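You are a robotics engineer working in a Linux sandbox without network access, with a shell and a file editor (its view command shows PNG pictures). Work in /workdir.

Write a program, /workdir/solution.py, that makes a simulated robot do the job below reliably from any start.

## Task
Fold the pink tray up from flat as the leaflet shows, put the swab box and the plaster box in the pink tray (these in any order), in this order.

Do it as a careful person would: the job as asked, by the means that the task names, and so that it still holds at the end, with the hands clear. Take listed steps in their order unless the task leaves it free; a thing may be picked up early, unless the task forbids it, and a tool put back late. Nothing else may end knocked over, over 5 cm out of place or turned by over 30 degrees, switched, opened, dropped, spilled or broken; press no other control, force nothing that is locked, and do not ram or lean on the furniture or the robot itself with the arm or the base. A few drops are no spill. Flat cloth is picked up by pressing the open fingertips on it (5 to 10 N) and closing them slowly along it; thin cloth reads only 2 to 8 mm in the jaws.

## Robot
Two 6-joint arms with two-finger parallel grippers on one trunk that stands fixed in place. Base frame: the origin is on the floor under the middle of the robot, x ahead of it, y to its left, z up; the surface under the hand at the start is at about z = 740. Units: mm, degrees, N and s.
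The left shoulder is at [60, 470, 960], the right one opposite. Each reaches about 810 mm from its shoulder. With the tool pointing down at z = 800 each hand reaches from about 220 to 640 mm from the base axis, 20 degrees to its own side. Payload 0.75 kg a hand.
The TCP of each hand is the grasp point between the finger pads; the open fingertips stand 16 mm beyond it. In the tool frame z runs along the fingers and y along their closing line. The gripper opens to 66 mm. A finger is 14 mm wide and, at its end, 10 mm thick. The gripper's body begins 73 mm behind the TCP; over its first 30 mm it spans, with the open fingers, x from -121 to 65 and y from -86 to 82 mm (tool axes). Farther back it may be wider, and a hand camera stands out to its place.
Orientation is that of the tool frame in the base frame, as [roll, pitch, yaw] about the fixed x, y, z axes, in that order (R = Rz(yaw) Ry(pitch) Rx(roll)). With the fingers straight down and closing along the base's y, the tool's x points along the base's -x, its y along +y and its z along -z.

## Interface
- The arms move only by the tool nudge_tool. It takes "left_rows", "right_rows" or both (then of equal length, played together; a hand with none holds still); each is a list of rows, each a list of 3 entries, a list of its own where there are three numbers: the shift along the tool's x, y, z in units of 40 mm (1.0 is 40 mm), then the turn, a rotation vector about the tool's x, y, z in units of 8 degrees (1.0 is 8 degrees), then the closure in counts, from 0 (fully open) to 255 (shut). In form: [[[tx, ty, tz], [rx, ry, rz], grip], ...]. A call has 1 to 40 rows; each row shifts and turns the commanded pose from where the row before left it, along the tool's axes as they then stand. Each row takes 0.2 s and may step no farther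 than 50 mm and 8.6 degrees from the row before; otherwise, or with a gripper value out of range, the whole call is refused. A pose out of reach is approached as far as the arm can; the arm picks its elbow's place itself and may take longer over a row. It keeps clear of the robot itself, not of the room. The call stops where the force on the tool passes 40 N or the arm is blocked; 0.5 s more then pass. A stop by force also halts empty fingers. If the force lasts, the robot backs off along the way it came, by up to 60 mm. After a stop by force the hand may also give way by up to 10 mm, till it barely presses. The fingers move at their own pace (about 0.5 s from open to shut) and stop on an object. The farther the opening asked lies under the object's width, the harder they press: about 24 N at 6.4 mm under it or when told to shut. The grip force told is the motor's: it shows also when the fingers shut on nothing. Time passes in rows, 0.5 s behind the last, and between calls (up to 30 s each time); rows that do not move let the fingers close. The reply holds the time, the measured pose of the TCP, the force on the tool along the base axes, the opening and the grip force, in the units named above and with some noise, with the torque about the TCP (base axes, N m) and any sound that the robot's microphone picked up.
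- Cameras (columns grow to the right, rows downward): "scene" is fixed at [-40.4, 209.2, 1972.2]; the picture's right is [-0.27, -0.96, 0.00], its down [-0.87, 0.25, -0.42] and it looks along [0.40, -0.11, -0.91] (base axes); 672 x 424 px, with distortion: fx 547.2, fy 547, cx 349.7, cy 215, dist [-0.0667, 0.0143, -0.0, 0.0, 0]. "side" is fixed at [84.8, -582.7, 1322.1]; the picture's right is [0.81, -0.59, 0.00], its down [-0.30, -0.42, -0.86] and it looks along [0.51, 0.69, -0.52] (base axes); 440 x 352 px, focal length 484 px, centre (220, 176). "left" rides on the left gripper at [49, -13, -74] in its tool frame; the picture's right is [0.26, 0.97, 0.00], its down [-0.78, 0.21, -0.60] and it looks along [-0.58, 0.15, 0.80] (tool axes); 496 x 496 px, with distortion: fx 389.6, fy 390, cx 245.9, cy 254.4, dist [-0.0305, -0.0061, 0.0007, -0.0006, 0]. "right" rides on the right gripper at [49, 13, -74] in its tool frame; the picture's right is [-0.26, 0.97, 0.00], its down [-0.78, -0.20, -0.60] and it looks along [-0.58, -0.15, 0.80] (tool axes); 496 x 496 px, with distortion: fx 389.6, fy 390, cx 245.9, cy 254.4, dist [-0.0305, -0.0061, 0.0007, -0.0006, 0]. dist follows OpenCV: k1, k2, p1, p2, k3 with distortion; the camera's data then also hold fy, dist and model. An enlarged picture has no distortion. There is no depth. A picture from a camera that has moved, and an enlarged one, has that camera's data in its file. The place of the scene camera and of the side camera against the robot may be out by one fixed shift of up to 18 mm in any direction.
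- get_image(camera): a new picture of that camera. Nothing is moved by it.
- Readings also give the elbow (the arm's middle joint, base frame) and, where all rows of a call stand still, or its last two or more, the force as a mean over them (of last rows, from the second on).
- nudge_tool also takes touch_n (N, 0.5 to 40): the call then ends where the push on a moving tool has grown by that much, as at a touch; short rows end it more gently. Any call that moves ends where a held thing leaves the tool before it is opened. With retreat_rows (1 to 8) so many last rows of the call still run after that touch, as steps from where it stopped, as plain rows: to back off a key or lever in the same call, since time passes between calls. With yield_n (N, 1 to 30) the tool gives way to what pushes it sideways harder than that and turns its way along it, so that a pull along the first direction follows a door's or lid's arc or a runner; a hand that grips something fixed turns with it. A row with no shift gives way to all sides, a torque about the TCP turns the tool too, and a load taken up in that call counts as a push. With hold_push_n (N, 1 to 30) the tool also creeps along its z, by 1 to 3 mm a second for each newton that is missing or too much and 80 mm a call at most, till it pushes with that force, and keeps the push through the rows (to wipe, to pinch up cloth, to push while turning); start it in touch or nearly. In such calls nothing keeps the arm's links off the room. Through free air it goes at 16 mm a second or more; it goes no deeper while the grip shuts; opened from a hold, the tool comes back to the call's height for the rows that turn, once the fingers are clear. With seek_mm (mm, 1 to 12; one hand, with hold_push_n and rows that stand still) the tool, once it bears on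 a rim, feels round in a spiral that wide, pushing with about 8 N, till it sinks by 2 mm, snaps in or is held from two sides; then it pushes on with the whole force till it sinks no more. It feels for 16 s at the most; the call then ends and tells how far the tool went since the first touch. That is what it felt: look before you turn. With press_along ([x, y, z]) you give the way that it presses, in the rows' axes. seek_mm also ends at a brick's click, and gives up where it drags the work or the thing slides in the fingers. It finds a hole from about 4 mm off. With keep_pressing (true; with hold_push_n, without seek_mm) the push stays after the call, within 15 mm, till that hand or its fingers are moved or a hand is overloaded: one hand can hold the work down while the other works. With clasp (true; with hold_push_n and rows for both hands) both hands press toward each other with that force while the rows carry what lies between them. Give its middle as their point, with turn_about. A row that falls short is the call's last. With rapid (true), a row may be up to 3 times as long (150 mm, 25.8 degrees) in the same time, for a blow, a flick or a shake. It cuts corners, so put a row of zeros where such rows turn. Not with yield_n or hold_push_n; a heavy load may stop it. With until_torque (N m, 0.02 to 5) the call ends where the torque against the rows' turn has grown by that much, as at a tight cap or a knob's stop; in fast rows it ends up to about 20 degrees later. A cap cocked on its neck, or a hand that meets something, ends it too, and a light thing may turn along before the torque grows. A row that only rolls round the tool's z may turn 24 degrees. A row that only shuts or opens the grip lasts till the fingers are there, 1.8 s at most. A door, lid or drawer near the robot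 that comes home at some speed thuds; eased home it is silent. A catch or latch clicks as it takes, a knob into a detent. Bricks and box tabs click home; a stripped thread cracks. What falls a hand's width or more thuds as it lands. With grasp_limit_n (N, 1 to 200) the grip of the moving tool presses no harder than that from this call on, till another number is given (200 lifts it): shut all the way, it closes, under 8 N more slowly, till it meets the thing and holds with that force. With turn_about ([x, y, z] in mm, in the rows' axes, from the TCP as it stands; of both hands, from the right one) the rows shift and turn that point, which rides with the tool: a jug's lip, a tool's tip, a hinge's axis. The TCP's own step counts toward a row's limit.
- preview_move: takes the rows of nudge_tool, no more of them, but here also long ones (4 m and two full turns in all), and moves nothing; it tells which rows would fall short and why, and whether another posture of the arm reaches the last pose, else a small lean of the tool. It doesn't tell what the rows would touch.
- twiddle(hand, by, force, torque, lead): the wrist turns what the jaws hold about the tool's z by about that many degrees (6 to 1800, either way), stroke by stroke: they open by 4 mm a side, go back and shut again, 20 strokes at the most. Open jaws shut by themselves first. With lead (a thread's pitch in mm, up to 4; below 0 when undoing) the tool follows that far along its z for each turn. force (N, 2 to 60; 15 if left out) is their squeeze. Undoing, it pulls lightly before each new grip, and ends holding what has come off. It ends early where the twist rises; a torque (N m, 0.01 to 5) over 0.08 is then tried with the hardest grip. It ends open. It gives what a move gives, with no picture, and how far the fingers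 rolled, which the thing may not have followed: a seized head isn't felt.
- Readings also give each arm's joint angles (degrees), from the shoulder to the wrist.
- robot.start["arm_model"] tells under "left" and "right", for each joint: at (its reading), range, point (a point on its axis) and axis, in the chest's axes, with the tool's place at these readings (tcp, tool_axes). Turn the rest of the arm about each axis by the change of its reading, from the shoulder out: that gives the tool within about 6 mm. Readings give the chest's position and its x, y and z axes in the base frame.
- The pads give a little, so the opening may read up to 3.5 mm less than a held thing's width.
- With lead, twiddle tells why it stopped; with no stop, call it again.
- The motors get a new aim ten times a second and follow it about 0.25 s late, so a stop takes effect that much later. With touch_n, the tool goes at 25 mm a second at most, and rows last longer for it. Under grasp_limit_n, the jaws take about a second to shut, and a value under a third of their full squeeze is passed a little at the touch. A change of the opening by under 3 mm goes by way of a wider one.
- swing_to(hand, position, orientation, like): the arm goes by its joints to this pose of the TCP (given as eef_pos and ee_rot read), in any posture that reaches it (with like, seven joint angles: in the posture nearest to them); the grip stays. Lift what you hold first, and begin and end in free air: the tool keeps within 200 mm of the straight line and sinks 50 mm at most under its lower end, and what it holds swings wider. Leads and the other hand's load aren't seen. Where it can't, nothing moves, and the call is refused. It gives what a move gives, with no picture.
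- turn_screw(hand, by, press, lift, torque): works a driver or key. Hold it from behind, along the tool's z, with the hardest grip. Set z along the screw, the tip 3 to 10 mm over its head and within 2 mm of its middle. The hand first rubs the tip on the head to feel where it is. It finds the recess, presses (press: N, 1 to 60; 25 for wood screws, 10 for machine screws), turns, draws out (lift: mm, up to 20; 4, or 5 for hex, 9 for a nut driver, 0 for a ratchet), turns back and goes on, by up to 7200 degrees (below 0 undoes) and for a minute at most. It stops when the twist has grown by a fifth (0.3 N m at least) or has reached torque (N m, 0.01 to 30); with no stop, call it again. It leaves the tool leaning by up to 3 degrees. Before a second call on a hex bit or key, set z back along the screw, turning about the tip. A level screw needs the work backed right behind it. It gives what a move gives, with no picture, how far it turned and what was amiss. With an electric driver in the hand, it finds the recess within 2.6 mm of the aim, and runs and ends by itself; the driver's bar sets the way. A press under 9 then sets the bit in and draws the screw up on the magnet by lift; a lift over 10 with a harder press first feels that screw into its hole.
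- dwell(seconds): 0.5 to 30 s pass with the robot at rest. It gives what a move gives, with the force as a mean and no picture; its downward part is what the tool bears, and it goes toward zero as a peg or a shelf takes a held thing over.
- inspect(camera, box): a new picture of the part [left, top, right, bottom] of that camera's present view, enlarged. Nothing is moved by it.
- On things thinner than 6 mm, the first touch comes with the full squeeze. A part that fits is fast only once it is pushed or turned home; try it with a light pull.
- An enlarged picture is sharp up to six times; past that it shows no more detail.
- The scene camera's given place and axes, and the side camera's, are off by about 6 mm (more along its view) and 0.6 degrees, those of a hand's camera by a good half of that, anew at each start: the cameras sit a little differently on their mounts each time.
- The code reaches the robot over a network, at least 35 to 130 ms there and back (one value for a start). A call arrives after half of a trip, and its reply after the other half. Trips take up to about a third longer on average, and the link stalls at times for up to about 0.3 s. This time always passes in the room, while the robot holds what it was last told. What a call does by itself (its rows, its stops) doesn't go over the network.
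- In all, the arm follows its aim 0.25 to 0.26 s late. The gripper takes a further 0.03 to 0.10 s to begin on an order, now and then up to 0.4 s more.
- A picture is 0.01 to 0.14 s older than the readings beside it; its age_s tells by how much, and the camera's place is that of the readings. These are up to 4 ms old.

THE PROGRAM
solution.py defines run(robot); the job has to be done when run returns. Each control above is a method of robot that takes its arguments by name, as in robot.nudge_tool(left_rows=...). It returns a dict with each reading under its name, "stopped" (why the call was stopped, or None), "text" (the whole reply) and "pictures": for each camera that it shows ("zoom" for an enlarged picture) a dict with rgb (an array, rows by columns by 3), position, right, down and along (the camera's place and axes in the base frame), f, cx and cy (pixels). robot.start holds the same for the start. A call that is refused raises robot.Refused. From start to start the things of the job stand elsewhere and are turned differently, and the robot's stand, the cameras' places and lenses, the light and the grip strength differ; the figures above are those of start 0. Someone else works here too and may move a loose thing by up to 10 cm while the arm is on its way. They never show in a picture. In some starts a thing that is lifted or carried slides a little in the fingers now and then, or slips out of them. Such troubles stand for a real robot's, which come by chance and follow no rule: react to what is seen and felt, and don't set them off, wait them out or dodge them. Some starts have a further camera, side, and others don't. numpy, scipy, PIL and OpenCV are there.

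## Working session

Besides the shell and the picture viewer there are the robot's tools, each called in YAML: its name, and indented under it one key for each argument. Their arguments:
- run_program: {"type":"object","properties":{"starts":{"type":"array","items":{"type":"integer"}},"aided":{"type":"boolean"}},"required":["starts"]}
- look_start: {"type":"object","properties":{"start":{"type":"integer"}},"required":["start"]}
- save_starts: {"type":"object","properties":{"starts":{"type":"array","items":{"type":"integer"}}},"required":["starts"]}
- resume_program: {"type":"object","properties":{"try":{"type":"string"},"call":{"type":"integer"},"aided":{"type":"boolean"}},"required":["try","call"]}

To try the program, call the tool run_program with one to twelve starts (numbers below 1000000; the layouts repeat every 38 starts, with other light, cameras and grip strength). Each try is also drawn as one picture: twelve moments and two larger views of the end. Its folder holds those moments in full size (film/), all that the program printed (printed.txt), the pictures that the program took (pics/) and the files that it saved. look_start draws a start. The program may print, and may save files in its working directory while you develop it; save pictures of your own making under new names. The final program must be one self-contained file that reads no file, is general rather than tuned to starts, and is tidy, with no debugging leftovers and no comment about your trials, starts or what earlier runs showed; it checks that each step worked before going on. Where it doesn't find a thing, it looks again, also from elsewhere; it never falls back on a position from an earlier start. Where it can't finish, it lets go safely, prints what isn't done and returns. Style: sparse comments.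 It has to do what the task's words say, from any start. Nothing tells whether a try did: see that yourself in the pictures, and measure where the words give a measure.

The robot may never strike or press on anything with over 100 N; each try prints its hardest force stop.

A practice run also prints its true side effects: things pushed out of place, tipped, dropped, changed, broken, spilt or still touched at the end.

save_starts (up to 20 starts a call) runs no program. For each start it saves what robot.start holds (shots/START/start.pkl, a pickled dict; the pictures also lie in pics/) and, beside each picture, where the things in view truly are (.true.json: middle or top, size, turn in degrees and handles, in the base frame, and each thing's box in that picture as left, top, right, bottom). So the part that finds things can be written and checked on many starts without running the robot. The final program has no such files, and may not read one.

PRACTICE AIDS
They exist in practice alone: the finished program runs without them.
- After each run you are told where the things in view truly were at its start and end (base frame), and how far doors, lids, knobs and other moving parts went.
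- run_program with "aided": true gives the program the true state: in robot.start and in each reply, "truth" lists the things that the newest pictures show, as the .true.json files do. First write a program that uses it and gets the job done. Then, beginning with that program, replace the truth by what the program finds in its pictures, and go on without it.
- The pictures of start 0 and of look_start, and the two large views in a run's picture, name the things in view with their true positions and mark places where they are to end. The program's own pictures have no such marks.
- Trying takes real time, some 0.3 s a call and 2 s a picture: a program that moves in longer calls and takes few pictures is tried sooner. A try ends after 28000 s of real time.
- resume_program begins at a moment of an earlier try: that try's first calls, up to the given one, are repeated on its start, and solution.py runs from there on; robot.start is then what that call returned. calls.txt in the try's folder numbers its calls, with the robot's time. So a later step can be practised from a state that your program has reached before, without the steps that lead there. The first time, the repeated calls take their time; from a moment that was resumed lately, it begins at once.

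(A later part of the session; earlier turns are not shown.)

```bash
cd /workdir && cat job.py
```

```text
from cal import *
import dev
def corner(tool, opening=0, toward=-Z):
    """The fingertips' corner or edge that lies farthest toward a direction."""
    return np.r_[np.clip((toward @ tool)[:2] * 30, -1, 1) * [6.5, 8.5 + opening / 2], 16]
class Job:
    def __init__(s,robot):
        s.body=Body(robot); s.arms=s.body.arms; s.move=s.body.move; s.robot=robot; s.tray=None
    def other(s,arm): return s.arms[arm is s.arms[0]]
    def say(s,tag,*arms):
        o=f'{s.robot.n} {tag}: '
        for a in arms[:1]: o+=f"{a.name[0]} tip{s.tray.local(a.point())} err{(a.point()-a.point(q=a.aim))@s.tray.axes} F{-a.force@s.tray.axes} "
        print(o+s.robot.angles())
    def look(s,half=170,cam='scene',at=(0,0,15)):
        c=s.pic0[cam]; d=s.tray(*at)-c['position']; z=d@c['along']
        x=c['cx']+c['f']*(d@c['right'])/z; y=c['cy']+c['f']*(d@c['down'])/z; h=half*c['f']/z; H,W=c['rgb'].shape[:2]
        return s.robot.inspect(camera=cam,box=[int(max(0,x-h*W/H)),int(max(0,y-h)),int(min(W,x+h*W/H)),int(min(H,y+h))])['pictures']['zoom']
    def track(s):
        if s.tray is None or not dev.DRY: s.tray=Frame(*s.robot.pose())
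    def rise(s,arm,height,step=15):
        p=arm.point(q=arm.aim)
        if arm.push.any(): p=arm.point(); arm.line(p,push=arm.push*Z,rows=2); arm.line(p+Z,push=0*Z,rows=3)
        if p[2]<TABLE+height: arm.line(np.r_[p[:2],TABLE+height],step=step)
    def park(s,*arms):
        for a in arms or s.arms:
            s.rise(a,110); a.swing(np.array([300,-a.side*310,900.]),Frame(0,0,-90).tool(-90,a.side*12),opening=a.opening)
        s.move()
    def attempt(s,stroke,*args):
        try: stroke(*args)
        except Trouble as e:
            print('CUT',str(e)[:70]); [s.say('after',a) for a in s.arms]
            for a in s.arms: a.forget(); a.opening>1 and (a.line(opening=66),a.wait(3)); s.rise(a,90,8)
            s.move(); s.park()
        s.look(); s.track(); s.say('parked')
    def press(s,force,*arms):
        for _ in range(6):
            for a in arms:
                at=corner(a.pose(a.aim)[1]); p=a.point(at,a.aim); p[2]=a.point(at)[2]-.5; a.line(p,at=at,push=-force*Z,rows=4,step=3)
            s.move(); s.say('press',*arms)
            if all(a.force[2]>.6*force and abs(a.point()[2]-a.point(q=a.aim)[2])<2 for a in arms): return
        raise Trouble('the hand does not feel the table')
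    def drag(s,goal,span=95,v=0):
        T=s.tray; level=Frame(0,0,-90)
        for a in s.arms:
            tool=level.tool(-90,a.side*20,-8); a.swing(T(a.side*span,v,80),tool,corner(tool),0); a.line(T(a.side*span,v,8),at=corner(tool),step=10)
        s.move(); s.press(10,*s.arms); touch={a:(a.q,TABLE+1.6) for a in s.arms}
        at={a:corner(a.pose(a.aim)[1]) for a in s.arms}; spot={a:T.local(a.point(at[a],a.aim)) for a in s.arms}
        d=goal.pose-T.pose; n=int(max(np.linalg.norm(goal(*p)-T(*p)) for p in spot.values())/6)+1; load={a:10 for a in s.arms}; o=''
        for k in np.r_[.2,.5,1:n+1]:
            for a in s.arms:
                p=Frame(*(T.pose+d*k/n))(*spot[a]); way=p-a.point(at[a],a.aim); load[a]+=np.clip(.5*(13-a.force[2]),-5,3)
                a.line(p,at=at[a],push=-load[a]*Z+min(k+.5,1.5)*4*way/(np.linalg.norm(way)+.2),rows=2)
            s.move(); o+=' '+'/'.join(f'{a.force[2]:.0f}' for a in s.arms)
        print('drag',o,[round(v) for v in load.values()])
        s.tray=goal; s.say('dragged',*s.arms); s.touch={a.name:[touch[a],(a.q,TABLE+1.6)] for a in s.arms}
        s.park()
    def calibrate(s):
        T=s.tray
        for a in s.arms:
            k=a.side; V=[]; a.opening=66
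            for head,lu,lv,u,v,z in((0,-5,0,70,-30,150),(-45,10,-10,70,-20,120),(-90,25,0,90,-20,130),(-90,-5,-10,110,-50,110),(-135,15,15,60,-50,130),(-180,25,0,60,-40,110),(-175,5,-10,70,20,120)):
                a.swing(T(k*u,v,z),T.tool(-90+k*(head+90),k*lu,lv)); a.wait(1); s.move(); V.append(snap(s.body,a))
            s.park(a); calibrate(a,V,T,s.touch[a.name])
    def angle(s,name):
        if name not in s.robot.now: print('  (stale)',name)
        return s.robot.T.get(name,{}).get('now',0)
    def hold(s,arm,u,v,force=18,lean=18,inward=90,lean_v=0):
        T=s.tray; tool=T.tool(-90-inward*arm.side,arm.side*lean,lean_v); at=corner(tool); s.rise(arm,70)
        arm.swing(T(u,v,85),tool,at,0); arm.line(T(u,v,12),at=at,step=12); arm.line(T(u,v,1.6),at=at,step=3); arm.wait(1); arm.line(push=-force*Z,rows=5)
        away=(T.origin-arm.shoulder)*[1,1,0]; s.tray=Frame(*T.pose+2.7*away/np.linalg.norm(away)); return s.tray
    def lift_edge(s,arm,edge,start,end,tool,at,preload=5,aside=0,brace=4):
        """edge(a): point and direction of the free edge; tool(a): the hand's axes"""
        p,d=edge(start); out=d*[1,1,0]/np.hypot(*d[:2]); height=p[2]-TABLE; below=Z*min(height+1.5,16)
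        arm.line(p-below+9*out+11*Z,tool(start),at,step=12)
        arm.line(p-below+6.5*out,at=at,step=3); arm.wait(1); s.move(); s.say('down',arm)
        if height<12: below=Z*(p[2]-arm.point(at)[2])
        arm.line(p-below,at=at,step=2,push=aside-preload*d); arm.wait(1); h=s.other(arm); h.line(push=h.push+brace*out-aside*.7,rows=3); s.move(); s.say('preload',arm)
        for a in np.r_[start+np.arange(1,14,1.4),np.arange(start+15,end,3),end]:
            p,d=edge(a); arm.line(p-below,tool(a),at,push=(aside-preload*d)*np.clip((80-a)/45,0,1))
            if start<28 and len(arm.plan)==14: s.move(); s.say(f'lifting {a:.0f}',arm); s.say('  holder',s.other(arm))
        arm.wait(1); s.move(); s.say(f'lift {a:.0f}',arm)
    def wall_stroke(s,k,arm,start,over,tries=0):
        holder=s.other(arm); m=arm.side; low=start<28; u=m*((16 if k>0 else 12) if low else 32)
        if low and k>0: T=s.hold(holder,-m*16,3,19,35,15,-10)
        elif low: T=s.hold(holder,-m*8,15,19,41,-30,15)
        else: T=s.hold(holder,-m*38,-k*35,13,24)
        out=k*T.axes[:,1]; tool=lambda a:T.tool(-90-m*90,m*(16 if not low else 24 if k>0 else np.interp(a,[30,80],[12,24])),-k*3); at=corner(tool(0),0,-out-Z)
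        edge=lambda a,r=47.2:(T(u,k*(61+r*cos(a)),.8+r*sin(a)),cos(a)*out+sin(a)*Z)
        s.move(); arm.swing(edge(start)[0]*[1,1,0]+9*out+(TABLE+75)*Z,tool(start),at,0); s.move(); s.say('held',holder,arm)
        if low:
            preload=(3 if k>0 else 10)+(0,3,-2,5,-3,1)[tries]
            s.lift_edge(arm,edge,start,88,tool,at,preload,-m*T.axes[:,0]*2,6 if k>0 else 7)
            for a in 75,55,35: arm.line(edge(a,52+(75-a)/4)[0],at=at,push=0*Z,step=9)
        else:
            s.lift_edge(arm,edge,start,max(start+18,90),tool,at,2*(start<50))
            for a in np.linspace(95,over,11): arm.line(edge(a,33)[0]+.8*edge(a-90)[1],T.tool(-90-m*90,m*16,k*(a-110)/6),at=at,push=np.clip((a-100)/6,0,9)*edge(a+90)[1])
            arm.wait(1); s.move(); s.say(f'fold {over}',arm); s.say('  holder',holder)
            for a in np.linspace(over,75,7): arm.line(edge(a,33+(over-a)/4)[0],at=at,push=np.clip((a-130)/6,0,9)*edge(a+90)[1])
        s.rise(arm,75); s.move(); s.say('free',arm,holder); s.park()
    def ear_stroke(s,k,arm,start,over):
        holder=s.other(arm); m=arm.side; T=s.hold(holder,-m*48,-k*38,16,26)
        def stance(a,z,back=0,r=42):
            way=np.array([-m*sin(a),-k*cos(a),0]); tool=T.tool(-90,-16*way[0]+m*4,max(-15*way[1],-11))
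            at=corner(tool,0,.035*T.axes@way)
            return T(m*(88.4+r*cos(a)),k*(61-r*sin(a)),z)-(back+.8)*T.axes@way,tool,at
        s.move(); arm.swing(*stance(start,85,22),opening=0); arm.line(*stance(start,60,22),step=9); arm.line(*stance(start,14,20),step=6); s.move(); s.say('down',arm,holder)
        for a in np.linspace(start,over,int((over-start)/7)+2):
            arm.line(*stance(a,np.interp(a,[0,40,90,165],[14,17,17,8])),step=5)
            if len(arm.plan)>13: s.move(); s.say(f'ear {a:.0f}',arm)
        arm.wait(1); s.move(); s.say(f'ear {over}',arm)
        for a in np.linspace(over,60,9): arm.line(*stance(a,9))
        s.rise(arm,75); s.move(); s.say('free',arm,holder); s.park()
    def straighten(s,arm):
        holder=s.other(arm); m=arm.side; T=s.hold(holder,-m*45,0,lean=22); s.move()
        for k in 1,-1:
            tool=T.tool(-90,m*18,k*4); at=corner(tool,0,-k*T.axes[:,1])*[1,0,1]
            arm.swing(T(m*45,k*100,75),tool,at,0); arm.line(T(m*45,k*100,34),at=at,step=7); arm.line(T(m*45,k*56,34),at=at,step=4); arm.wait(1); s.move(); s.say('straight',arm)
            arm.line(T(m*45,k*85,34),at=at,step=7); s.rise(arm,75); s.move(); s.say('free',arm)
        s.park()
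    def flap_lift(s,arm,angles):
        m=arm.side; T=s.hold(s.other(arm),m*5,0,15,24); out=m*T.axes[:,0]; L=np.array([46.9,4.8,46.3]); b=np.cumsum(angles)
        def edge(a):
            c=b+np.array([np.interp(a,[0,30,75],[0,17,27]),np.interp(a,[0,30,75],[0,24,66]),a])
            return T(m*(92.3+L@cos(c)),0,.8+L@sin(c)),cos(c[2])*out+sin(c[2])*Z
        tool=T.tool(-90,-m*4); at=corner(tool,0,-out)*[0,1,1]
        s.move(); arm.swing(edge(0)[0]*[1,1,0]+10*out+(TABLE+85)*Z,tool,at,0); s.move(); s.say('held',s.other(arm),arm)
        s.lift_edge(arm,edge,0,75-b[2],lambda a:tool,at,5)
        arm.line(edge(58-b[2])[0]+14*out,at=at,push=0*Z,step=5); s.rise(arm,85); s.move(); s.say('free',arm); s.park()
    def flap_roll(s,arm,angles,fold=84,reach=32):
        m=arm.side; T=s.hold(s.other(arm),-m*40,0,15,24); out=m*T.axes[:,0]; L=np.array([46.9,4.8,46.3]); b=np.cumsum(angles); eu,ez=L@cos(b),L@sin(b)
        tool=T.tool(-90,m*20); lead=np.sign(corner(tool,0,-out)[1]); at=np.array([0,lead*8.5,16]); e=lambda a:np.array([cos(a),sin(a)])
        radius=np.hypot(eu,ez); first=np.degrees(np.arctan2(ez,eu)); below=max(ez-12,10)
        s.move(); arm.swing(T(m*(104.8+eu),0,85),tool,at,0); s.move(); s.say('held',s.other(arm),arm)
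        arm.line(T(m*(104.8+eu),0,below),at=at,step=7); arm.line(T(m*(86.8+eu),0,below),at=at,step=4); s.move(); s.say('under',arm)
        for f in np.linspace(0,1,12)[1:]:
            a=first+4+f*(58-first); r=radius+f*(min(radius,83)-radius); lean=20-f*22; w=66*np.clip(f*1.5-.5,0,1); over=12-f
            arm.line(T(m*(90.8+r*cos(a)-over*sin(lean)),0,r*sin(a)-over*cos(lean)),T.tool(-90,m*lean),np.array([0,lead*(w/2+8.5),16]),w)
        s.move(); s.say('raised',arm)
        def stance(outer,top,inner,reach,gap):
            way=outer+top+inner; lean=np.interp(way,[90,130],[-2,min(10,90-outer)]); apex=[90.8,.8]+46.9*e(outer); past=way>180-lean
            p=apex+4.8*e(outer+top)+(reach-8.5*past)*e(way)+.8*e(way-90)
            w=np.clip((apex-p)@e(-lean)+.8+gap,6,66)
            arm.line(T(m*p[0],0,p[1]),T.tool(-90,m*lean),np.array([0,lead*(w/2+8.5*(not past)),16]),w)
        def go(tag):
            try: s.move()
            except Trouble as e:
                if 'left the tool' not in str(e): raise
            s.say(f'{tag} w{arm.width}',arm)
        r=reach
        K=np.array([(33,50,11,r,60),(58,50,10,r,60),(80,50,10,r,60),(90,56,10,r,60),(91,78,11,r,30),(91,95,16,r,12),(90,102,30,r+1,4),(90,102,45,r+8,1),(89,100,56,49,0)],float)
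        for k in range(1,len(K)):
            for f in(.25,.5,.75,1): stance(*(K[k-1]+f*(K[k]-K[k-1])))
            go(f'roll {K[k][:3].round()}')
        arm.line(T(m*88.4,0,9),T.tool(-90),opening=5,rows=6); arm.line(opening=0); arm.wait(3); go('pinch')
        if arm.width>7.5: arm.line(T(m*88.4,0,11),push=8*Z,rows=4); arm.wait(2); go('pull')
        arm.line(arm.point(),push=0*Z,rows=2); arm.wait(1); go('rest')
        arm.line(arm.point()-2*Z,push=-10*Z,rows=4); go('down')
        arm.line(opening=4); arm.wait(3); go('light')
        arm.line(arm.point(),push=0*Z,rows=3); arm.line(opening=10); arm.wait(2); go('open'); arm.line(arm.point(q=arm.aim)-8*out+8*Z,opening=66,rows=3); arm.wait(2); go('wide'); s.rise(arm,85); s.move(); s.say('free',arm); s.park()
```

```bash
cd /workdir && cat see.py cal.py dev.py
```

```text
from core import *

# ---------------------------------------------------------------- shapes

CARD, WALL, STRIP = 1.6, 47., 4.8
HALF_LENGTH, HALF_WIDTH, EAR_HINGE, BLANK = 90.8, 61., 88.4, 188.8
PANELS = np.array([46.9, STRIP, 46.3])
BOX = np.array([54., 86, 36])
EAR = np.array([(0, 2.5), (0, 45.6), (32.6, 43.6), (57.5, 30), (57.5, 6.3), (53.6, 2.5)])
SIDE = [np.array(half + [(r, -v) for r, v in half[::-1]]) for half in (
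    [(0, 62.5), (46.9, 62.5)], [(0, 60), (4.8, 59)],
    [(0, 59), (46.3, 55.7), (46.3, 44), (48.3, 42.5), (48.3, 22.5), (46.3, 21)])]
BOXES = ('swab box', 'plaster box')

# A tray is x, y, yaw and its hinges; ends are -1 (front) and 1 (back), sides -1 (left) and 1 (right).
WALLS = {-1: 3, 1: 4}
EARS = {(-1, -1): 5, (-1, 1): 6, (1, -1): 7, (1, 1): 8}
FLAPS = {-1: [9, 10, 11], 1: [12, 13, 14]}
SIGNS = (-1, 1)


def tray_shape(tray):
    """The card's faces and the cut edges that may face up."""
    faces = [np.array([(u * HALF_LENGTH, v * HALF_WIDTH, 0) for u, v in ((1, 1), (1, -1), (-1, -1), (-1, 1))])]
    cuts = []
    for end in SIGNS:
        a, foot = tray[WALLS[end]], end * HALF_WIDTH * Y
        up, inward = np.array([0, end * cos(a), sin(a)]), np.array([0, -end * sin(a), cos(a)])
        faces.append(foot + np.array([(-89, 0), (-89, 47.2), (89, 47.2), (89, 0)]) @ [X, up])
        cuts.append(faces[-1][1:3])
        for side in SIGNS:
            b = tray[EARS[end, side]]
            faces.append(foot + side * EAR_HINGE * X + EAR @ [side * cos(b) * X + sin(b) * inward, up])
            if tray[FLAPS[side]].sum() < 140:
                cuts.append(faces[-1][1:4])
    for side in SIGNS:
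        foot = side * HALF_LENGTH * X
        for outline, length, a in zip(SIDE, PANELS, np.cumsum(tray[FLAPS[side]])):
            way = np.array([side * cos(a), 0, sin(a)])
            faces.append(foot + outline @ [way, Y])
            foot = foot + length * way
    frame = Frame(*tray[:3])
    return [[frame.world(points + CARD / 2 * Z) for points in part] for part in (faces, cuts)]


def box_shape(box, size=BOX, floor=0):
    ring = np.array([(1, 1, 0), (1, -1, 0), (-1, -1, 0), (-1, 1, 0)]) * size / 2 + floor * Z
    low = Frame(*box).world(ring)
    top = low + size[2] * Z
    return [top] + [np.array([low[i - 1], low[i], top[i], top[i - 1]]) for i in range(4)], []


# ---------------------------------------------------------------- pictures

WOOD = np.array([.22, -.39], np.float32)
TINTS = {'wood': (0, 0), 'tray': (.11, .43), 'swab box': (-.53, .12), 'plaster box': (.19, -.22),
         'grey': (-.22, .39), 'yellow': (-.08, -.6)}


def blur(image, sigma):
    return cv2.GaussianBlur(image.astype(np.float32), (0, 0), sigma)


class View:
    """A picture, its camera, and how much each pixel looks like each thing (-1 to 1)."""

    def __init__(self, picture):
        f, rgb = picture['f'], picture['rgb']
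        self.lens = np.array([[f, 0, picture['cx']], [0, picture.get('fy', f), picture['cy']], [0, 0, 1.]])
        if 'dist' in picture:
            rgb = cv2.undistort(rgb, self.lens, np.array(picture['dist'], float))
        self.place = np.array(picture['position'], float)
        self.axes = Rotation.from_matrix(np.stack([picture[k] for k in ('right', 'down', 'along')], 1)).as_matrix()
        self.image = blur(rgb, .8) + 3
        tint, light = np.log(self.image[..., ::2] / self.image[..., 1:2]), self.image.mean(2)
        wood, bright = WOOD, 80
        for _ in range(4):
            near = (np.linalg.norm(tint[::4, ::4] - wood, axis=2) < .2) & (light[::4, ::4] > 35)
            if near.sum() > 200:
                wood, bright = np.median(tint[::4, ::4][near], 0), np.median(light[::4, ::4][near])
        far = np.array([np.hypot(*np.moveaxis(tint - wood - np.float32(t), 2, 0)) for t in TINTS.values()])
        sure = np.clip(light / bright * 6 - 1.8, 0, 1)
        self.like = {name: sure * np.clip(10 * (np.delete(far, i, 0).min(0) - far[i]), -1, 1)
                     for i, name in enumerate(TINTS)}
        for name in BOXES:
            self.like[name] += 1.4 * self.like['grey'].clip(0) * (blur(self.like[name] > .5, 6) > .1)
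        grey = rgb.mean(2)
        self.rough = np.minimum(blur(np.abs(blur(grey, .6) - blur(grey, 1.6)), 1.2) / bright / .06, 1).astype(np.float32)

    def pixels(self, points):
        seen = (points - self.place) @ self.axes @ self.lens.T
        return seen[..., :2] / np.maximum(seen[..., 2:], 1)

    def rays(self, pixels):
        return np.c_[pixels, np.ones(len(pixels))] @ np.linalg.inv(self.lens).T

    def plan(self, name, height=0):
        """The likeness as it lies on the table's map."""
        spots = self.pixels(np.dstack([MAP, np.full(MAP.shape[:2], TABLE + height)])).astype(np.float32)
        return cv2.remap(self.like[name], spots, None, cv2.INTER_LINEAR)

    def masks(self, shape):
        faces, cuts = ([np.round(self.pixels(points) * 16).astype(np.int32) for points in part] for part in shape)
        inside, edges = np.zeros((2, *self.rough.shape), np.uint8)
        for face in faces:
            cv2.fillPoly(inside, [face], 1, shift=4)
        cv2.polylines(edges, cuts, False, 1, shift=4)
        return inside, edges

    def score(self, name, shape):
        inside, edges = self.masks(shape)
        return sum(cv2.mean(image, mask)[0] * cv2.countNonZero(mask) * weight
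                   for image, mask, weight in ((self.like[name], inside, 1), (self.rough, edges, 6)))


CELL = 4
MAP = np.stack(np.meshgrid(np.arange(180., 720, CELL), np.arange(-480., 481, CELL), indexing='ij'), 2)


def climb(score, guess, reach, scan=()):
    """The best state near a guess; scan gives whole ranges to try first."""
    best, top = np.array(guess, float), score(guess)

    def attempt(index, values):
        nonlocal best, top
        for value in values:
            trial = best.copy()
            trial[index] = value
            worth = score(trial)
            if worth > top:
                best, top = trial, worth

    for shrink in 1, .7, .5, .3, .2, .12, .06:
        for index in np.flatnonzero(reach):
            attempt(index, best[index] + np.array([-1, -.4, .4, 1]) * reach[index] * shrink)
        for index, values in scan if shrink > .6 else ():
            attempt(index, values)
    return best


def peak(view, name, height, width):
    """Where on the table a thing's colour lies thickest."""
    heap = blur(view.plan(name, height).clip(0), width / CELL)
    return MAP[np.unravel_index(heap.argmax(), heap.shape)]
from core import *
import vis0
from vis0 import SA,SN
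SPREAD=np.r_[[1.5]*6,1e-3,.12,.2,.5,.5,1e-3,15,15,4,3,3,3,.4,.4,.4,.004]
def snap(body,arm):
    pic=body.robot.get_image(camera=arm.name)['pictures'][arm.name]
    tcp,tool=arm.read_pose; P,N=vis0.rim_points(pic,3)
    return dict(q=arm.q,mp=(pic['position']-tcp)@tool,mR=tool.T@vis0.axes(pic),r=vis0.rays(pic,P),r2=vis0.rays(pic,P+N))
def calibrate(arm,views,F,touches=()):
    import dev
    if dev.DRY: return
    def cam(e,v):
        p,R=arm.pose(v['q'],e); return F.local(p+R@(v['mp']+e[15:18])),F.axes.T@R@v['mR']@turn(e[18:21])
    def pts(e,key='r'): return np.concatenate([vis0.on_plane(*cam(e,v),v[key]*[1+e[21],1+e[21],1])[0] for v in views])
    def low(e):
        o=[]
        for q,z in touches:
            p,R=arm.pose(q,e); o.append(p[2]+16*R[2,2]-6.5*abs(R[2,0])-8.5*abs(R[2,1])-z)
        return np.array(o)
    e=arm.errors.copy()
    for sc in(50,40,30,20,14,10,7,5,3,2,1.5,1,1,1):
        Xp=pts(e); D=pts(e,'r2')-Xp; n=np.linalg.norm(D,axis=1); k,dist=vis0.nearest(Xp,D/n[:,None]); px=np.maximum((D*SN[k]).sum(1),.3*n)
        res=lambda e:np.r_[((pts(e)-SA[k])*SN[k]).sum(1)/px,low(e)]
        f=res(e); J=np.stack([(res(e+d)-f)*1e3 for d in np.diag(SPREAD)*1e-3],1)
        w=np.r_[1/(1+(dist/px/sc)**2)**2/(sc*sc*12),np.full(len(touches),2.)]
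        e=e-SPREAD*np.linalg.solve(J.T@(J*w[:,None])+np.eye(22),J.T@(w*f)+e/SPREAD)
    arm.errors=e; ok=dist/px<2
    print(arm.name,'inl',ok.sum(),len(ok),'rms %.2f'%np.sqrt(np.mean((dist/px)[ok]**2)),'off',e[:6],'sag',e[6:12].round(2).tolist(),'bp',e[12:15],'mp',e[15:18],'touch',low(e))
"""practice harness: logging, checkpoints, truth"""
import sys,os,pickle,time
import numpy as np
np.set_printoptions(precision=1,suppress=True,linewidth=170)
DRY=False
KEYS=('time','left_','right_','chest','left joints','right joints')
class Spy:
    def __init__(s,robot): s._r=robot; s.n=0; s.start=robot.start; s.Refused=robot.Refused; s.T={}; s.seen={}; s.note(robot.start); s.hook=None
    def note(s,r):
        s.last=r; s.now={t['name'].replace('pink tray ','').replace('pink ',''):t for t in r.get('truth',[])}; s.T.update(s.now); s.seen.update({n:t.get('now',0) for n,t in s.now.items()})
    def __getattr__(s,k):
        f=getattr(s._r,k)
        def g(**kw):
            r=f(**kw); s.n+=1
            if k!='preview_move': s.note(r)
            if k=='nudge_tool':
                ex=' / '.join(l for l in r['text'].split('\n') if not l.startswith(KEYS+('stops so far',)))
                if ex or r['stopped']: print('TEXT',s.n,ex,r['stopped'])
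            return r
        return g
    def pose(s):
        t=s.now.get('tray') or s.T['tray']; c=np.array(t['centre'][:2]); y=t['yaw']; y=y if y<0 else y-180
        a=np.radians(y); u=np.array([np.cos(a),np.sin(a)]); num=den=0
        for n,p in s.now.items():
            if 'outer wall' in n and 'pivot' in p or ('wall' in n and ('left' in n or 'right' in n) and 'pivot' in p):
                d=np.array(p['pivot'][:2])-c; l=d@u; num+=l*(u[0]*d[1]-u[1]*d[0]); den+=l*l
        return np.r_[c,y+(np.degrees(num/den) if den else 0)]
    def angles(s):
        o=f"{s.pose()} z{s.T['tray']['centre'][2]-741:.0f} t{s.T['tray']['tilt']} | " if 'tray' in s.T else ''
        return o+' '.join(''.join(w[0] for w in n.split()).upper()+f"={t['now']:.0f}" for n,t in sorted(s.now.items()) if abs(t.get('now',0))>.9 and ('wall' in n or 'ear' in n))
def begin(robot):
    sys.stdout=open('log.txt','w',buffering=1); watch(); return Spy(robot)
def save(name,spy,body,**more):
    run=os.path.basename(os.getcwd())
    pickle.dump((run,spy.n,[a.__dict__ for a in body.arms],more),open(f'/workdir/state/{run}_{name}.pkl','wb')); print('CHECKPOINT',f'{run}_{name}','call',spy.n)
def load(name,spy,body):
    run,n,arms,more=pickle.load(open(f'/workdir/state/{name}.pkl','rb'))
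    if DRY: return more
    for a,d in zip(body.arms,arms): a.__dict__.update(d)
    return more
def watch():
    import core
    old=core.Arm.learn; f=open('joints.pkl','wb')
    def learn(s,cut):
        if not cut: pickle.dump((s.name,s.command,s.slack,s.play,s.q,core.torques(s.q,s.force,s.torque),s.aim,s.push),f); f.flush()
        old(s,cut)
    core.Arm.learn=learn
```

```bash
cd /workdir && cat solution.py vis0.py tools/dry.py tools/side.sh; cat /tmp/t1.py; cat tools/mont.py; ls runs/052_start28 runs/052_start28/pics | head -80
```

```text
import sys; sys.path.insert(0,'/workdir')
import dev
from job import *
def run(robot):
    robot=dev.begin(robot); J=Job(robot); J.pic0=robot.start['pictures']; L,R=J.arms
    angle=lambda n:robot.seen.get(n,0)
    try:
        J.track(); J.park(); goal=Frame(381,np.clip(J.tray.pose[1],-25,25),-89)
        J.attempt(J.drag,goal); dev.DRY or J.calibrate(); J.look(); J.track()
        if J.tray.pose[0]<376 or J.tray.pose[0]>392 or abs(J.tray.pose[2]+90)>5: J.attempt(J.drag,goal)
        for k,n in((-1,'front wall'),(1,'back wall')):
            over=168; a=0
            for i in range(5):
                if dev.DRY: a=(0,40,88)[i]
                if a>83: break
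                if a>55: over+=88-a
                J.attempt(J.wall_stroke,k,R,a,over,i); a=angle(n)
            if a<=75: raise Trouble('wall')
        print('EARS')
        for arm in R,L:
          for k,n in((1,'back'),(-1,'front')):
            over=170; a=angle(f'{arm.name} {n} ear')
            for i in range(3):
                if dev.DRY: a=(0,88)[i]
                if a>80: break
                if a>50: over+=90-a
                J.attempt(J.ear_stroke,k,arm,a,over); a=angle(f'{arm.name} {n} ear')
            if a<=80: raise Trouble('ear')
        print('SIDES'); J.attempt(J.straighten,R)
        for arm,h in (R,84),(L,84):
            A=np.zeros(3)
            for i in range(3):
                done=A@[98,51,46]/57.3>14
                J.attempt(J.flap_roll,arm,A,h) if done else J.attempt(J.flap_lift,arm,A)
                A=np.array([angle(arm.name+n) for n in(' outer wall',' wall top',' inner wall')]) if not dev.DRY else np.array([5,22,1.])
                if done: break
    except Trouble as e: print('TROUBLE',e)
import numpy as np, cv2
from scipy.spatial.transform import Rotation as Rot
from scipy import ndimage as ndi
Q=np.array([(0,108.2),(89.0,108.2),(89.0,106.6),(121,104.6),(145.9,91),(145.9,67.3),(142,63.5),(138.7,63.5),(138.7,59),(188.8,55.7),(188.8,44.5),(190.8,42.5),(190.8,22.5),(188.8,20.5),(188.8,0)])
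SLOT=np.array([(84.8,19.7),(88.5,19.7),(88.5,45.4),(84.8,45.4),(84.8,19.7)])[::-1]
def _segs():
    A=[];B=[]
    for su in(1,-1):
        for sv in(1,-1):
            for P in(Q,SLOT):
                P=(P*[su,sv])[::su*sv]; A+=list(P[:-1]); B+=list(P[1:])
    return np.array(A),np.array(B)
SA,SB=_segs(); SL=np.linalg.norm(SB-SA,axis=1); SD=(SB-SA)/SL[:,None]; SN=np.stack([-SD[:,1],SD[:,0]],1)
def chroma(rgb,s=0.8):
    im=cv2.GaussianBlur(rgb.astype(np.float32),(0,0),s)+4
    return np.log(im[...,0]/im[...,1]),np.log(im[...,2]/im[...,1]),im
def classes(rgb):
    a,b,im=chroma(rgb)
    lit=im[...,0]>38
    p=(a>.17)&(a<.55)&(b>-.15)&(b<.25)&lit
    pa,pb=(np.median(a[p]),np.median(b[p])) if p.sum()>200 else (.3,0)
    pink=(a>pa-.13)&(a<pa+.3)&(b>pb-.19)&lit
    wood=(b<pb-.24)&(a>0.05)&(a<.5)&(im[...,0]>25)
    return pink,wood,im
def rays(c,uv):
    K=np.array([[c['f'],0,c['cx']],[0,c.get('fy',c['f']),c['cy']],[0,0,1.]])
    n=cv2.undistortPoints(np.asarray(uv,float).reshape(-1,1,2),K,np.array(c['dist'],float) if 'dist' in c else None).reshape(-1,2)
    return np.c_[n,np.ones(len(n))]
def axes(c):
    U,_,V=np.linalg.svd(np.stack([c['right'],c['down'],c['along']],1)); return U@V
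def rim_points(c,step=2):
    pink,wood,im=classes(c['rgb'])
    pink=ndi.binary_opening(pink,iterations=2)
    cs,_=cv2.findContours(pink.astype(np.uint8),cv2.RETR_LIST,cv2.CHAIN_APPROX_NONE)
    cs=[k[::step,0] for k in cs if len(k)>25]
    if not cs: return np.zeros((0,2)),np.zeros((0,2))
    P=np.concatenate(cs)
    g=cv2.GaussianBlur(pink.astype(np.float32),(0,0),2); gy,gx=np.gradient(g)
    N=-np.stack([gx[P[:,1],P[:,0]],gy[P[:,1],P[:,0]]],1); N/=np.linalg.norm(N,axis=1,keepdims=True)+1e-9
    t=np.arange(-6,6.01,.5); S=P[:,None]+t[None,:,None]*N[:,None]; co=[S[...,1],S[...,0]]
    H,W=pink.shape
    ok=(ndi.map_coordinates(wood.astype(np.float32),co,order=0)[:,16:].mean(1)>.45)&(P.min(1)>6)&(P[:,0]<W-7)&(P[:,1]<H-7)
    B=ndi.map_coordinates(im[...,2],co,order=1); d=np.maximum(B[:,:-1]-B[:,1:],0)
    k=np.argmax(d[:,3:-5],1)+3; w=d*(np.abs(np.arange(d.shape[1])[None]-k[:,None])<=3); w=w*w
    off=(w*(t[:-1]+.25)).sum(1)/(w.sum(1)+1e-9)
    return (P+off[:,None]*N)[ok],N[ok]
def on_plane(p,R,r,z=1.6):
    d=r@R.T; s=(z-p[2])/np.minimum(d[:,2],-1e-3); return p[:2]+s[:,None]*d[:,:2],s
def nearest(X,Nn):
    d=X[:,None]-SA[None]; t=np.clip((d*SD).sum(2),0,SL); e=np.linalg.norm(d-t[...,None]*SD,axis=2)
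    e=e+200*(Nn@SN.T<.3); k=e.argmin(1); return k,e[np.arange(len(k)),k]
def fit_cam(c,p0,R0,sp=12,sr=4,pts=None):
    """camera pose in the tray frame (z=0 table)"""
    P,N=pts or rim_points(c); r=rays(c,P); r2=rays(c,P+N)
    p,R=p0.copy(),R0.copy(); x=np.zeros(6); W=np.r_[[1/sp]*3,[1/np.radians(sr)]*3]
    def pose(x): return p0+x[:3],Rot.from_rotvec(x[3:]).as_matrix()@R0
    for sc in(40,30,20,14,10,7,5,3,2,1.5,1,.8,.8,.8):
        X,_=on_plane(*pose(x),r); X2,_=on_plane(*pose(x),r2); D=X2-X
        k,e=nearest(X,D/np.linalg.norm(D,axis=1,keepdims=True)); px=np.maximum((D*SN[k]).sum(1),.3*np.linalg.norm(D,axis=1))
        res=lambda x:((on_plane(*pose(x),r)[0]-SA[k])*SN[k]).sum(1)/px
        f=res(x); J=np.stack([(res(x+1e-5*np.eye(6)[i])-f)/1e-5 for i in range(6)],1)
        w=1/(1+(e/px/sc)**2)**2/(sc*sc*8)
        Hs=J.T@(J*w[:,None])+np.diag(W*W); x=x-np.linalg.solve(Hs,J.T@(w*f)+W*W*x)
    inl=e/px<1.5
    return *pose(x),dict(n=len(P),inl=int(inl.sum()),rms=float(np.sqrt(np.mean(f[inl]**2))) if inl.any() else 9,cov=np.linalg.inv(Hs),P=P,ok=inl,X=X)
"""kinematic dry run of solution.py: catches code errors, reach, hand-hand clearance"""
import sys,os,pickle,runpy; sys.path[:0]=['/workdir','/workdir/tools']
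from core import *
import tru
def cloud(side):
    B=[((-25,25),(-65-side,65+side),(-103,-73)),((-121,0),(-27,27),(-130,-73)),((30,65),(-25,25),(-100,-70)),((-30,30),(-40,40),(-200,-100)),((-22,22),(-22,22),(-70,-25)),((-7,7),(-10,10),(-25,16))]
    P=[]
    for b in B:
        g=np.stack(np.meshgrid(*[np.linspace(*r,max(2,int((r[1]-r[0])/12)+1)) for r in b]),-1).reshape(-1,3); P.append(g)
    return np.concatenate(P)
CL=cloud(0); CO=cloud(21)
class Mock:
    Refused=RuntimeError
    def __init__(s,n):
        s.start=pickle.load(open(f'/workdir/shots/{n}/start.pkl','rb')); s.truth=list(tru.things(n).values()); s.start['truth']=s.truth; s.n=0
        s.P={h:Arm(h,s.start).read_pose for h in('left','right')}; s.r=dict(s.start); s.prev={h:Arm(h,s.start).q for h in s.P}; s.sl={h:np.zeros(6) for h in s.P}; s.eff=dict(s.prev); s.worst=999; s.log=open('/tmp/dry_clear.txt','w')
    def nudge_tool(s,**k):
        from scipy.spatial import cKDTree
        s.n+=1; r=dict(s.r); r['text']=''; n=max(len(k.get(h+'_rows',[])) for h in s.P); assert 1<=n<=40; worst=999; plate=999
        for i in range(n):
            for h in s.P:
                if h+'_rows' in k:
                    t,w,g=k[h+'_rows'][i]; p,R=s.P[h]; assert np.linalg.norm(t)<=1.25 and np.linalg.norm(w)<=1.075; s.P[h]=(p+R@np.array(t)*40,R@turn(np.array(w)*8)); r[h+'_width']=66*(1-g/255)
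                    sh=np.array([60,470 if h=='left' else -470,960.]); c=joints_for(s.P[h][0]-sh,s.P[h][1]); s.eff[h]=np.clip(s.eff[h],c-PLAY-DRAG,c+PLAY+DRAG)
            C={}
            for h in s.P:
                sh=np.array([60,470 if h=='left' else -470,960.]); p,R=chain(s.eff[h])[2:]; p=p+sh; low=p[2]+16*R[2,2]-7*abs(R[2,0])-10*abs(R[2,1]); f=max(0,741-low)
                p=p+f*Z; r[h+'_eef_pos']=p; r[h+'_ee_rot']=Rotation.from_matrix(R).as_euler('xyz',degrees=True); r[h+'_contact_force']=f*1.6*Z; r[h+'_ft_torque']=0*Z; C[h]=p+(CO if r[h+'_width']>30 else CL)@R.T
                plate=min(plate,np.maximum(C[h][:,0]-160,C[h][:,2]-833).min())
            worst=min(worst,cKDTree(C['left']).query(C['right'],distance_upper_bound=80)[0].min())
        if worst<25 or plate<15: print(f'call {s.n}: hands {worst:.0f} plate {plate:.0f}',file=sys.stderr)
        s.r=r; return r
    def get_image(s,camera): s.n+=1; return dict(text='',stopped=None,truth=s.truth,pictures={camera:s.start['pictures'][camera]})
    def inspect(s,camera,box): s.n+=1; return dict(text='',stopped=None,truth=s.truth,pictures={'zoom':s.start['pictures'][camera]})
    def dwell(s,seconds): s.n+=1; return s.r
    def preview_move(s,**k): s.n+=1; return dict(text='')
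if __name__=='__main__':
    os.makedirs('/tmp/dry',exist_ok=True); os.chdir('/tmp/dry'); import dev; dev.DRY=True
    runpy.run_path('/workdir/solution.py')['run'](Mock(int(sys.argv[1]) if sys.argv[1:] else 0))
    print('dry run ended;',*[l for l in open('/tmp/dry/log.txt') if 'TROUBLE' in l],file=sys.stderr)
#!/bin/bash
for d in $(ls -d /workdir/runs/* | tail -${1:-1}); do echo $d; grep -e CUT -e TROUBLE $d/log.txt | cut -c1-100; sed -n '/SIDES/,$p' $d/log.txt | grep -v -e holder -e held -e stale -e straight -e parked -e ' down: ' -e preload -e 'lifting 6' -e 'lifting 5' -e wide -e ' rest ' -e SIDES | sed -E 's/z0 t0 //; s/  */ /g; s/\[ /[/g; s/\. / /g; s/[LR][BF]E=[-0-9]* ?//g; s/\[3[0-9][0-9] [-0-9]* [-0-9.]*\] //; /: l /s/RIW.*//; s/ err\[[^]]*\]//; s/[LR]IW=/i/; s/[LR]OW=/o/; s/[LR]WT=/t/; s/ tip//' | cut -c1-${2:-150}; done
import sys,pickle,time; sys.path[:0]=['/workdir','/workdir/tools']
from see import *
import tru
np.set_printoptions(precision=1,suppress=True,linewidth=170)
E=[];ims=[];t0=time.time()
for n in range(98):
    st=pickle.load(open(f'/workdir/shots/{n}/start.pkl','rb')); th=tru.things(n); V=View(st['pictures']['scene'])
    g=np.r_[peak(V,'tray',0,60),-90,np.zeros(12)]
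    t=climb(lambda p:V.score('tray',tray_shape(p)),g,np.r_[40,40,20,np.zeros(12)],[(2,np.arange(-180,0,8))])
    c,y=tru.frame(th); e=[*(t[:2]-c),t[2]-y]
    for b in BOXES:
        p=climb(lambda p:V.score(b,box_shape(p)),np.r_[peak(V,b,30,18),0],[12,12,10],[(2,np.arange(-90,90,10))])
        e+=[*(p[:2]-th[b]['centre'][:2]-e[:2]),(p[2]-th[b]['yaw']+90)%180-90]
    E.append(e); e=np.abs(e)
    if e[:2].max()>28 or e[2]>2 or e[3:].max()>6: print(n,np.array(E[-1]))
    if n in(31,81,57,32,20,82,74,9):
        ims.append(np.uint8(np.dstack([V.plan('tray').clip(0)+V.plan('plaster box').clip(0),V.plan('swab box').clip(0)+V.plan('plaster box').clip(0)*.6+V.plan('wood').clip(0)*.3,V.plan('tray').clip(0)+V.plan('wood').clip(0)*.4]).clip(0,1)[::-1,::-1]*255))
print(np.median(np.abs(E),0),time.time()-t0)
from PIL import Image
Image.fromarray(np.vstack([np.hstack(ims[:4]),np.hstack(ims[4:])])).resize((1446,405)).save('/workdir/view/m.png')
import sys,glob
from PIL import Image,ImageDraw
# mont.py out cols scale files...
out,cols,sc=sys.argv[1],int(sys.argv[2]),float(sys.argv[3])
fs=sys.argv[4:]
ims=[Image.open(f).convert('RGB') for f in fs]
ims=[i.resize((int(i.width*sc),int(i.height*sc)),Image.LANCZOS) for i in ims]
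W=max(i.width for i in ims);H=max(i.height for i in ims)
M=Image.new('RGB',(W*cols,H*((len(ims)+cols-1)//cols)))
for k,(f,i) in enumerate(zip(fs,ims)):
    ImageDraw.Draw(i).text((3,3),f.split('/')[-1],fill=(255,255,0))
    M.paste(i,((k%cols)*W,(k//cols)*H))
M.save(out)
runs/052_start28:
calls.txt
film
film.png
joints.pkl
log.txt
pics
printed.txt
solution.py

runs/052_start28/pics:
000_left.json
000_left.png
000_right.json
000_right.png
000_scene.json
000_scene.png
000_side.json
000_side.png
028_zoom.json
028_zoom.png
030_left.json
030_left.png
033_left.json
033_left.png
035_left.json
035_left.png
037_left.json
037_left.png
040_left.json
040_left.png
042_left.json
042_left.png
044_left.json
044_left.png
049_right.json
049_right.png
051_right.json
051_right.png
053_right.json
053_right.png
056_right.json
056_right.png
058_right.json
058_right.png
060_right.json
060_right.png
063_right.json
063_right.png
065_zoom.json
065_zoom.png
082_zoom.json
082_zoom.png
096_zoom.json
096_zoom.png
109_zoom.json
109_zoom.png
122_zoom.json
122_zoom.png
133_zoom.json
133_zoom.png
144_zoom.json
144_zoom.png
157_zoom.json
157_zoom.png
169_zoom.json
169_zoom.png
181_zoom.json
181_zoom.png
192_zoom.json
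192_zoom.png
202_zoom.json
202_zoom.png
213_zoom.json
213_zoom.png
224_zoom.json
224_zoom.png
247_zoom.json
247_zoom.png
258_zoom.json
```

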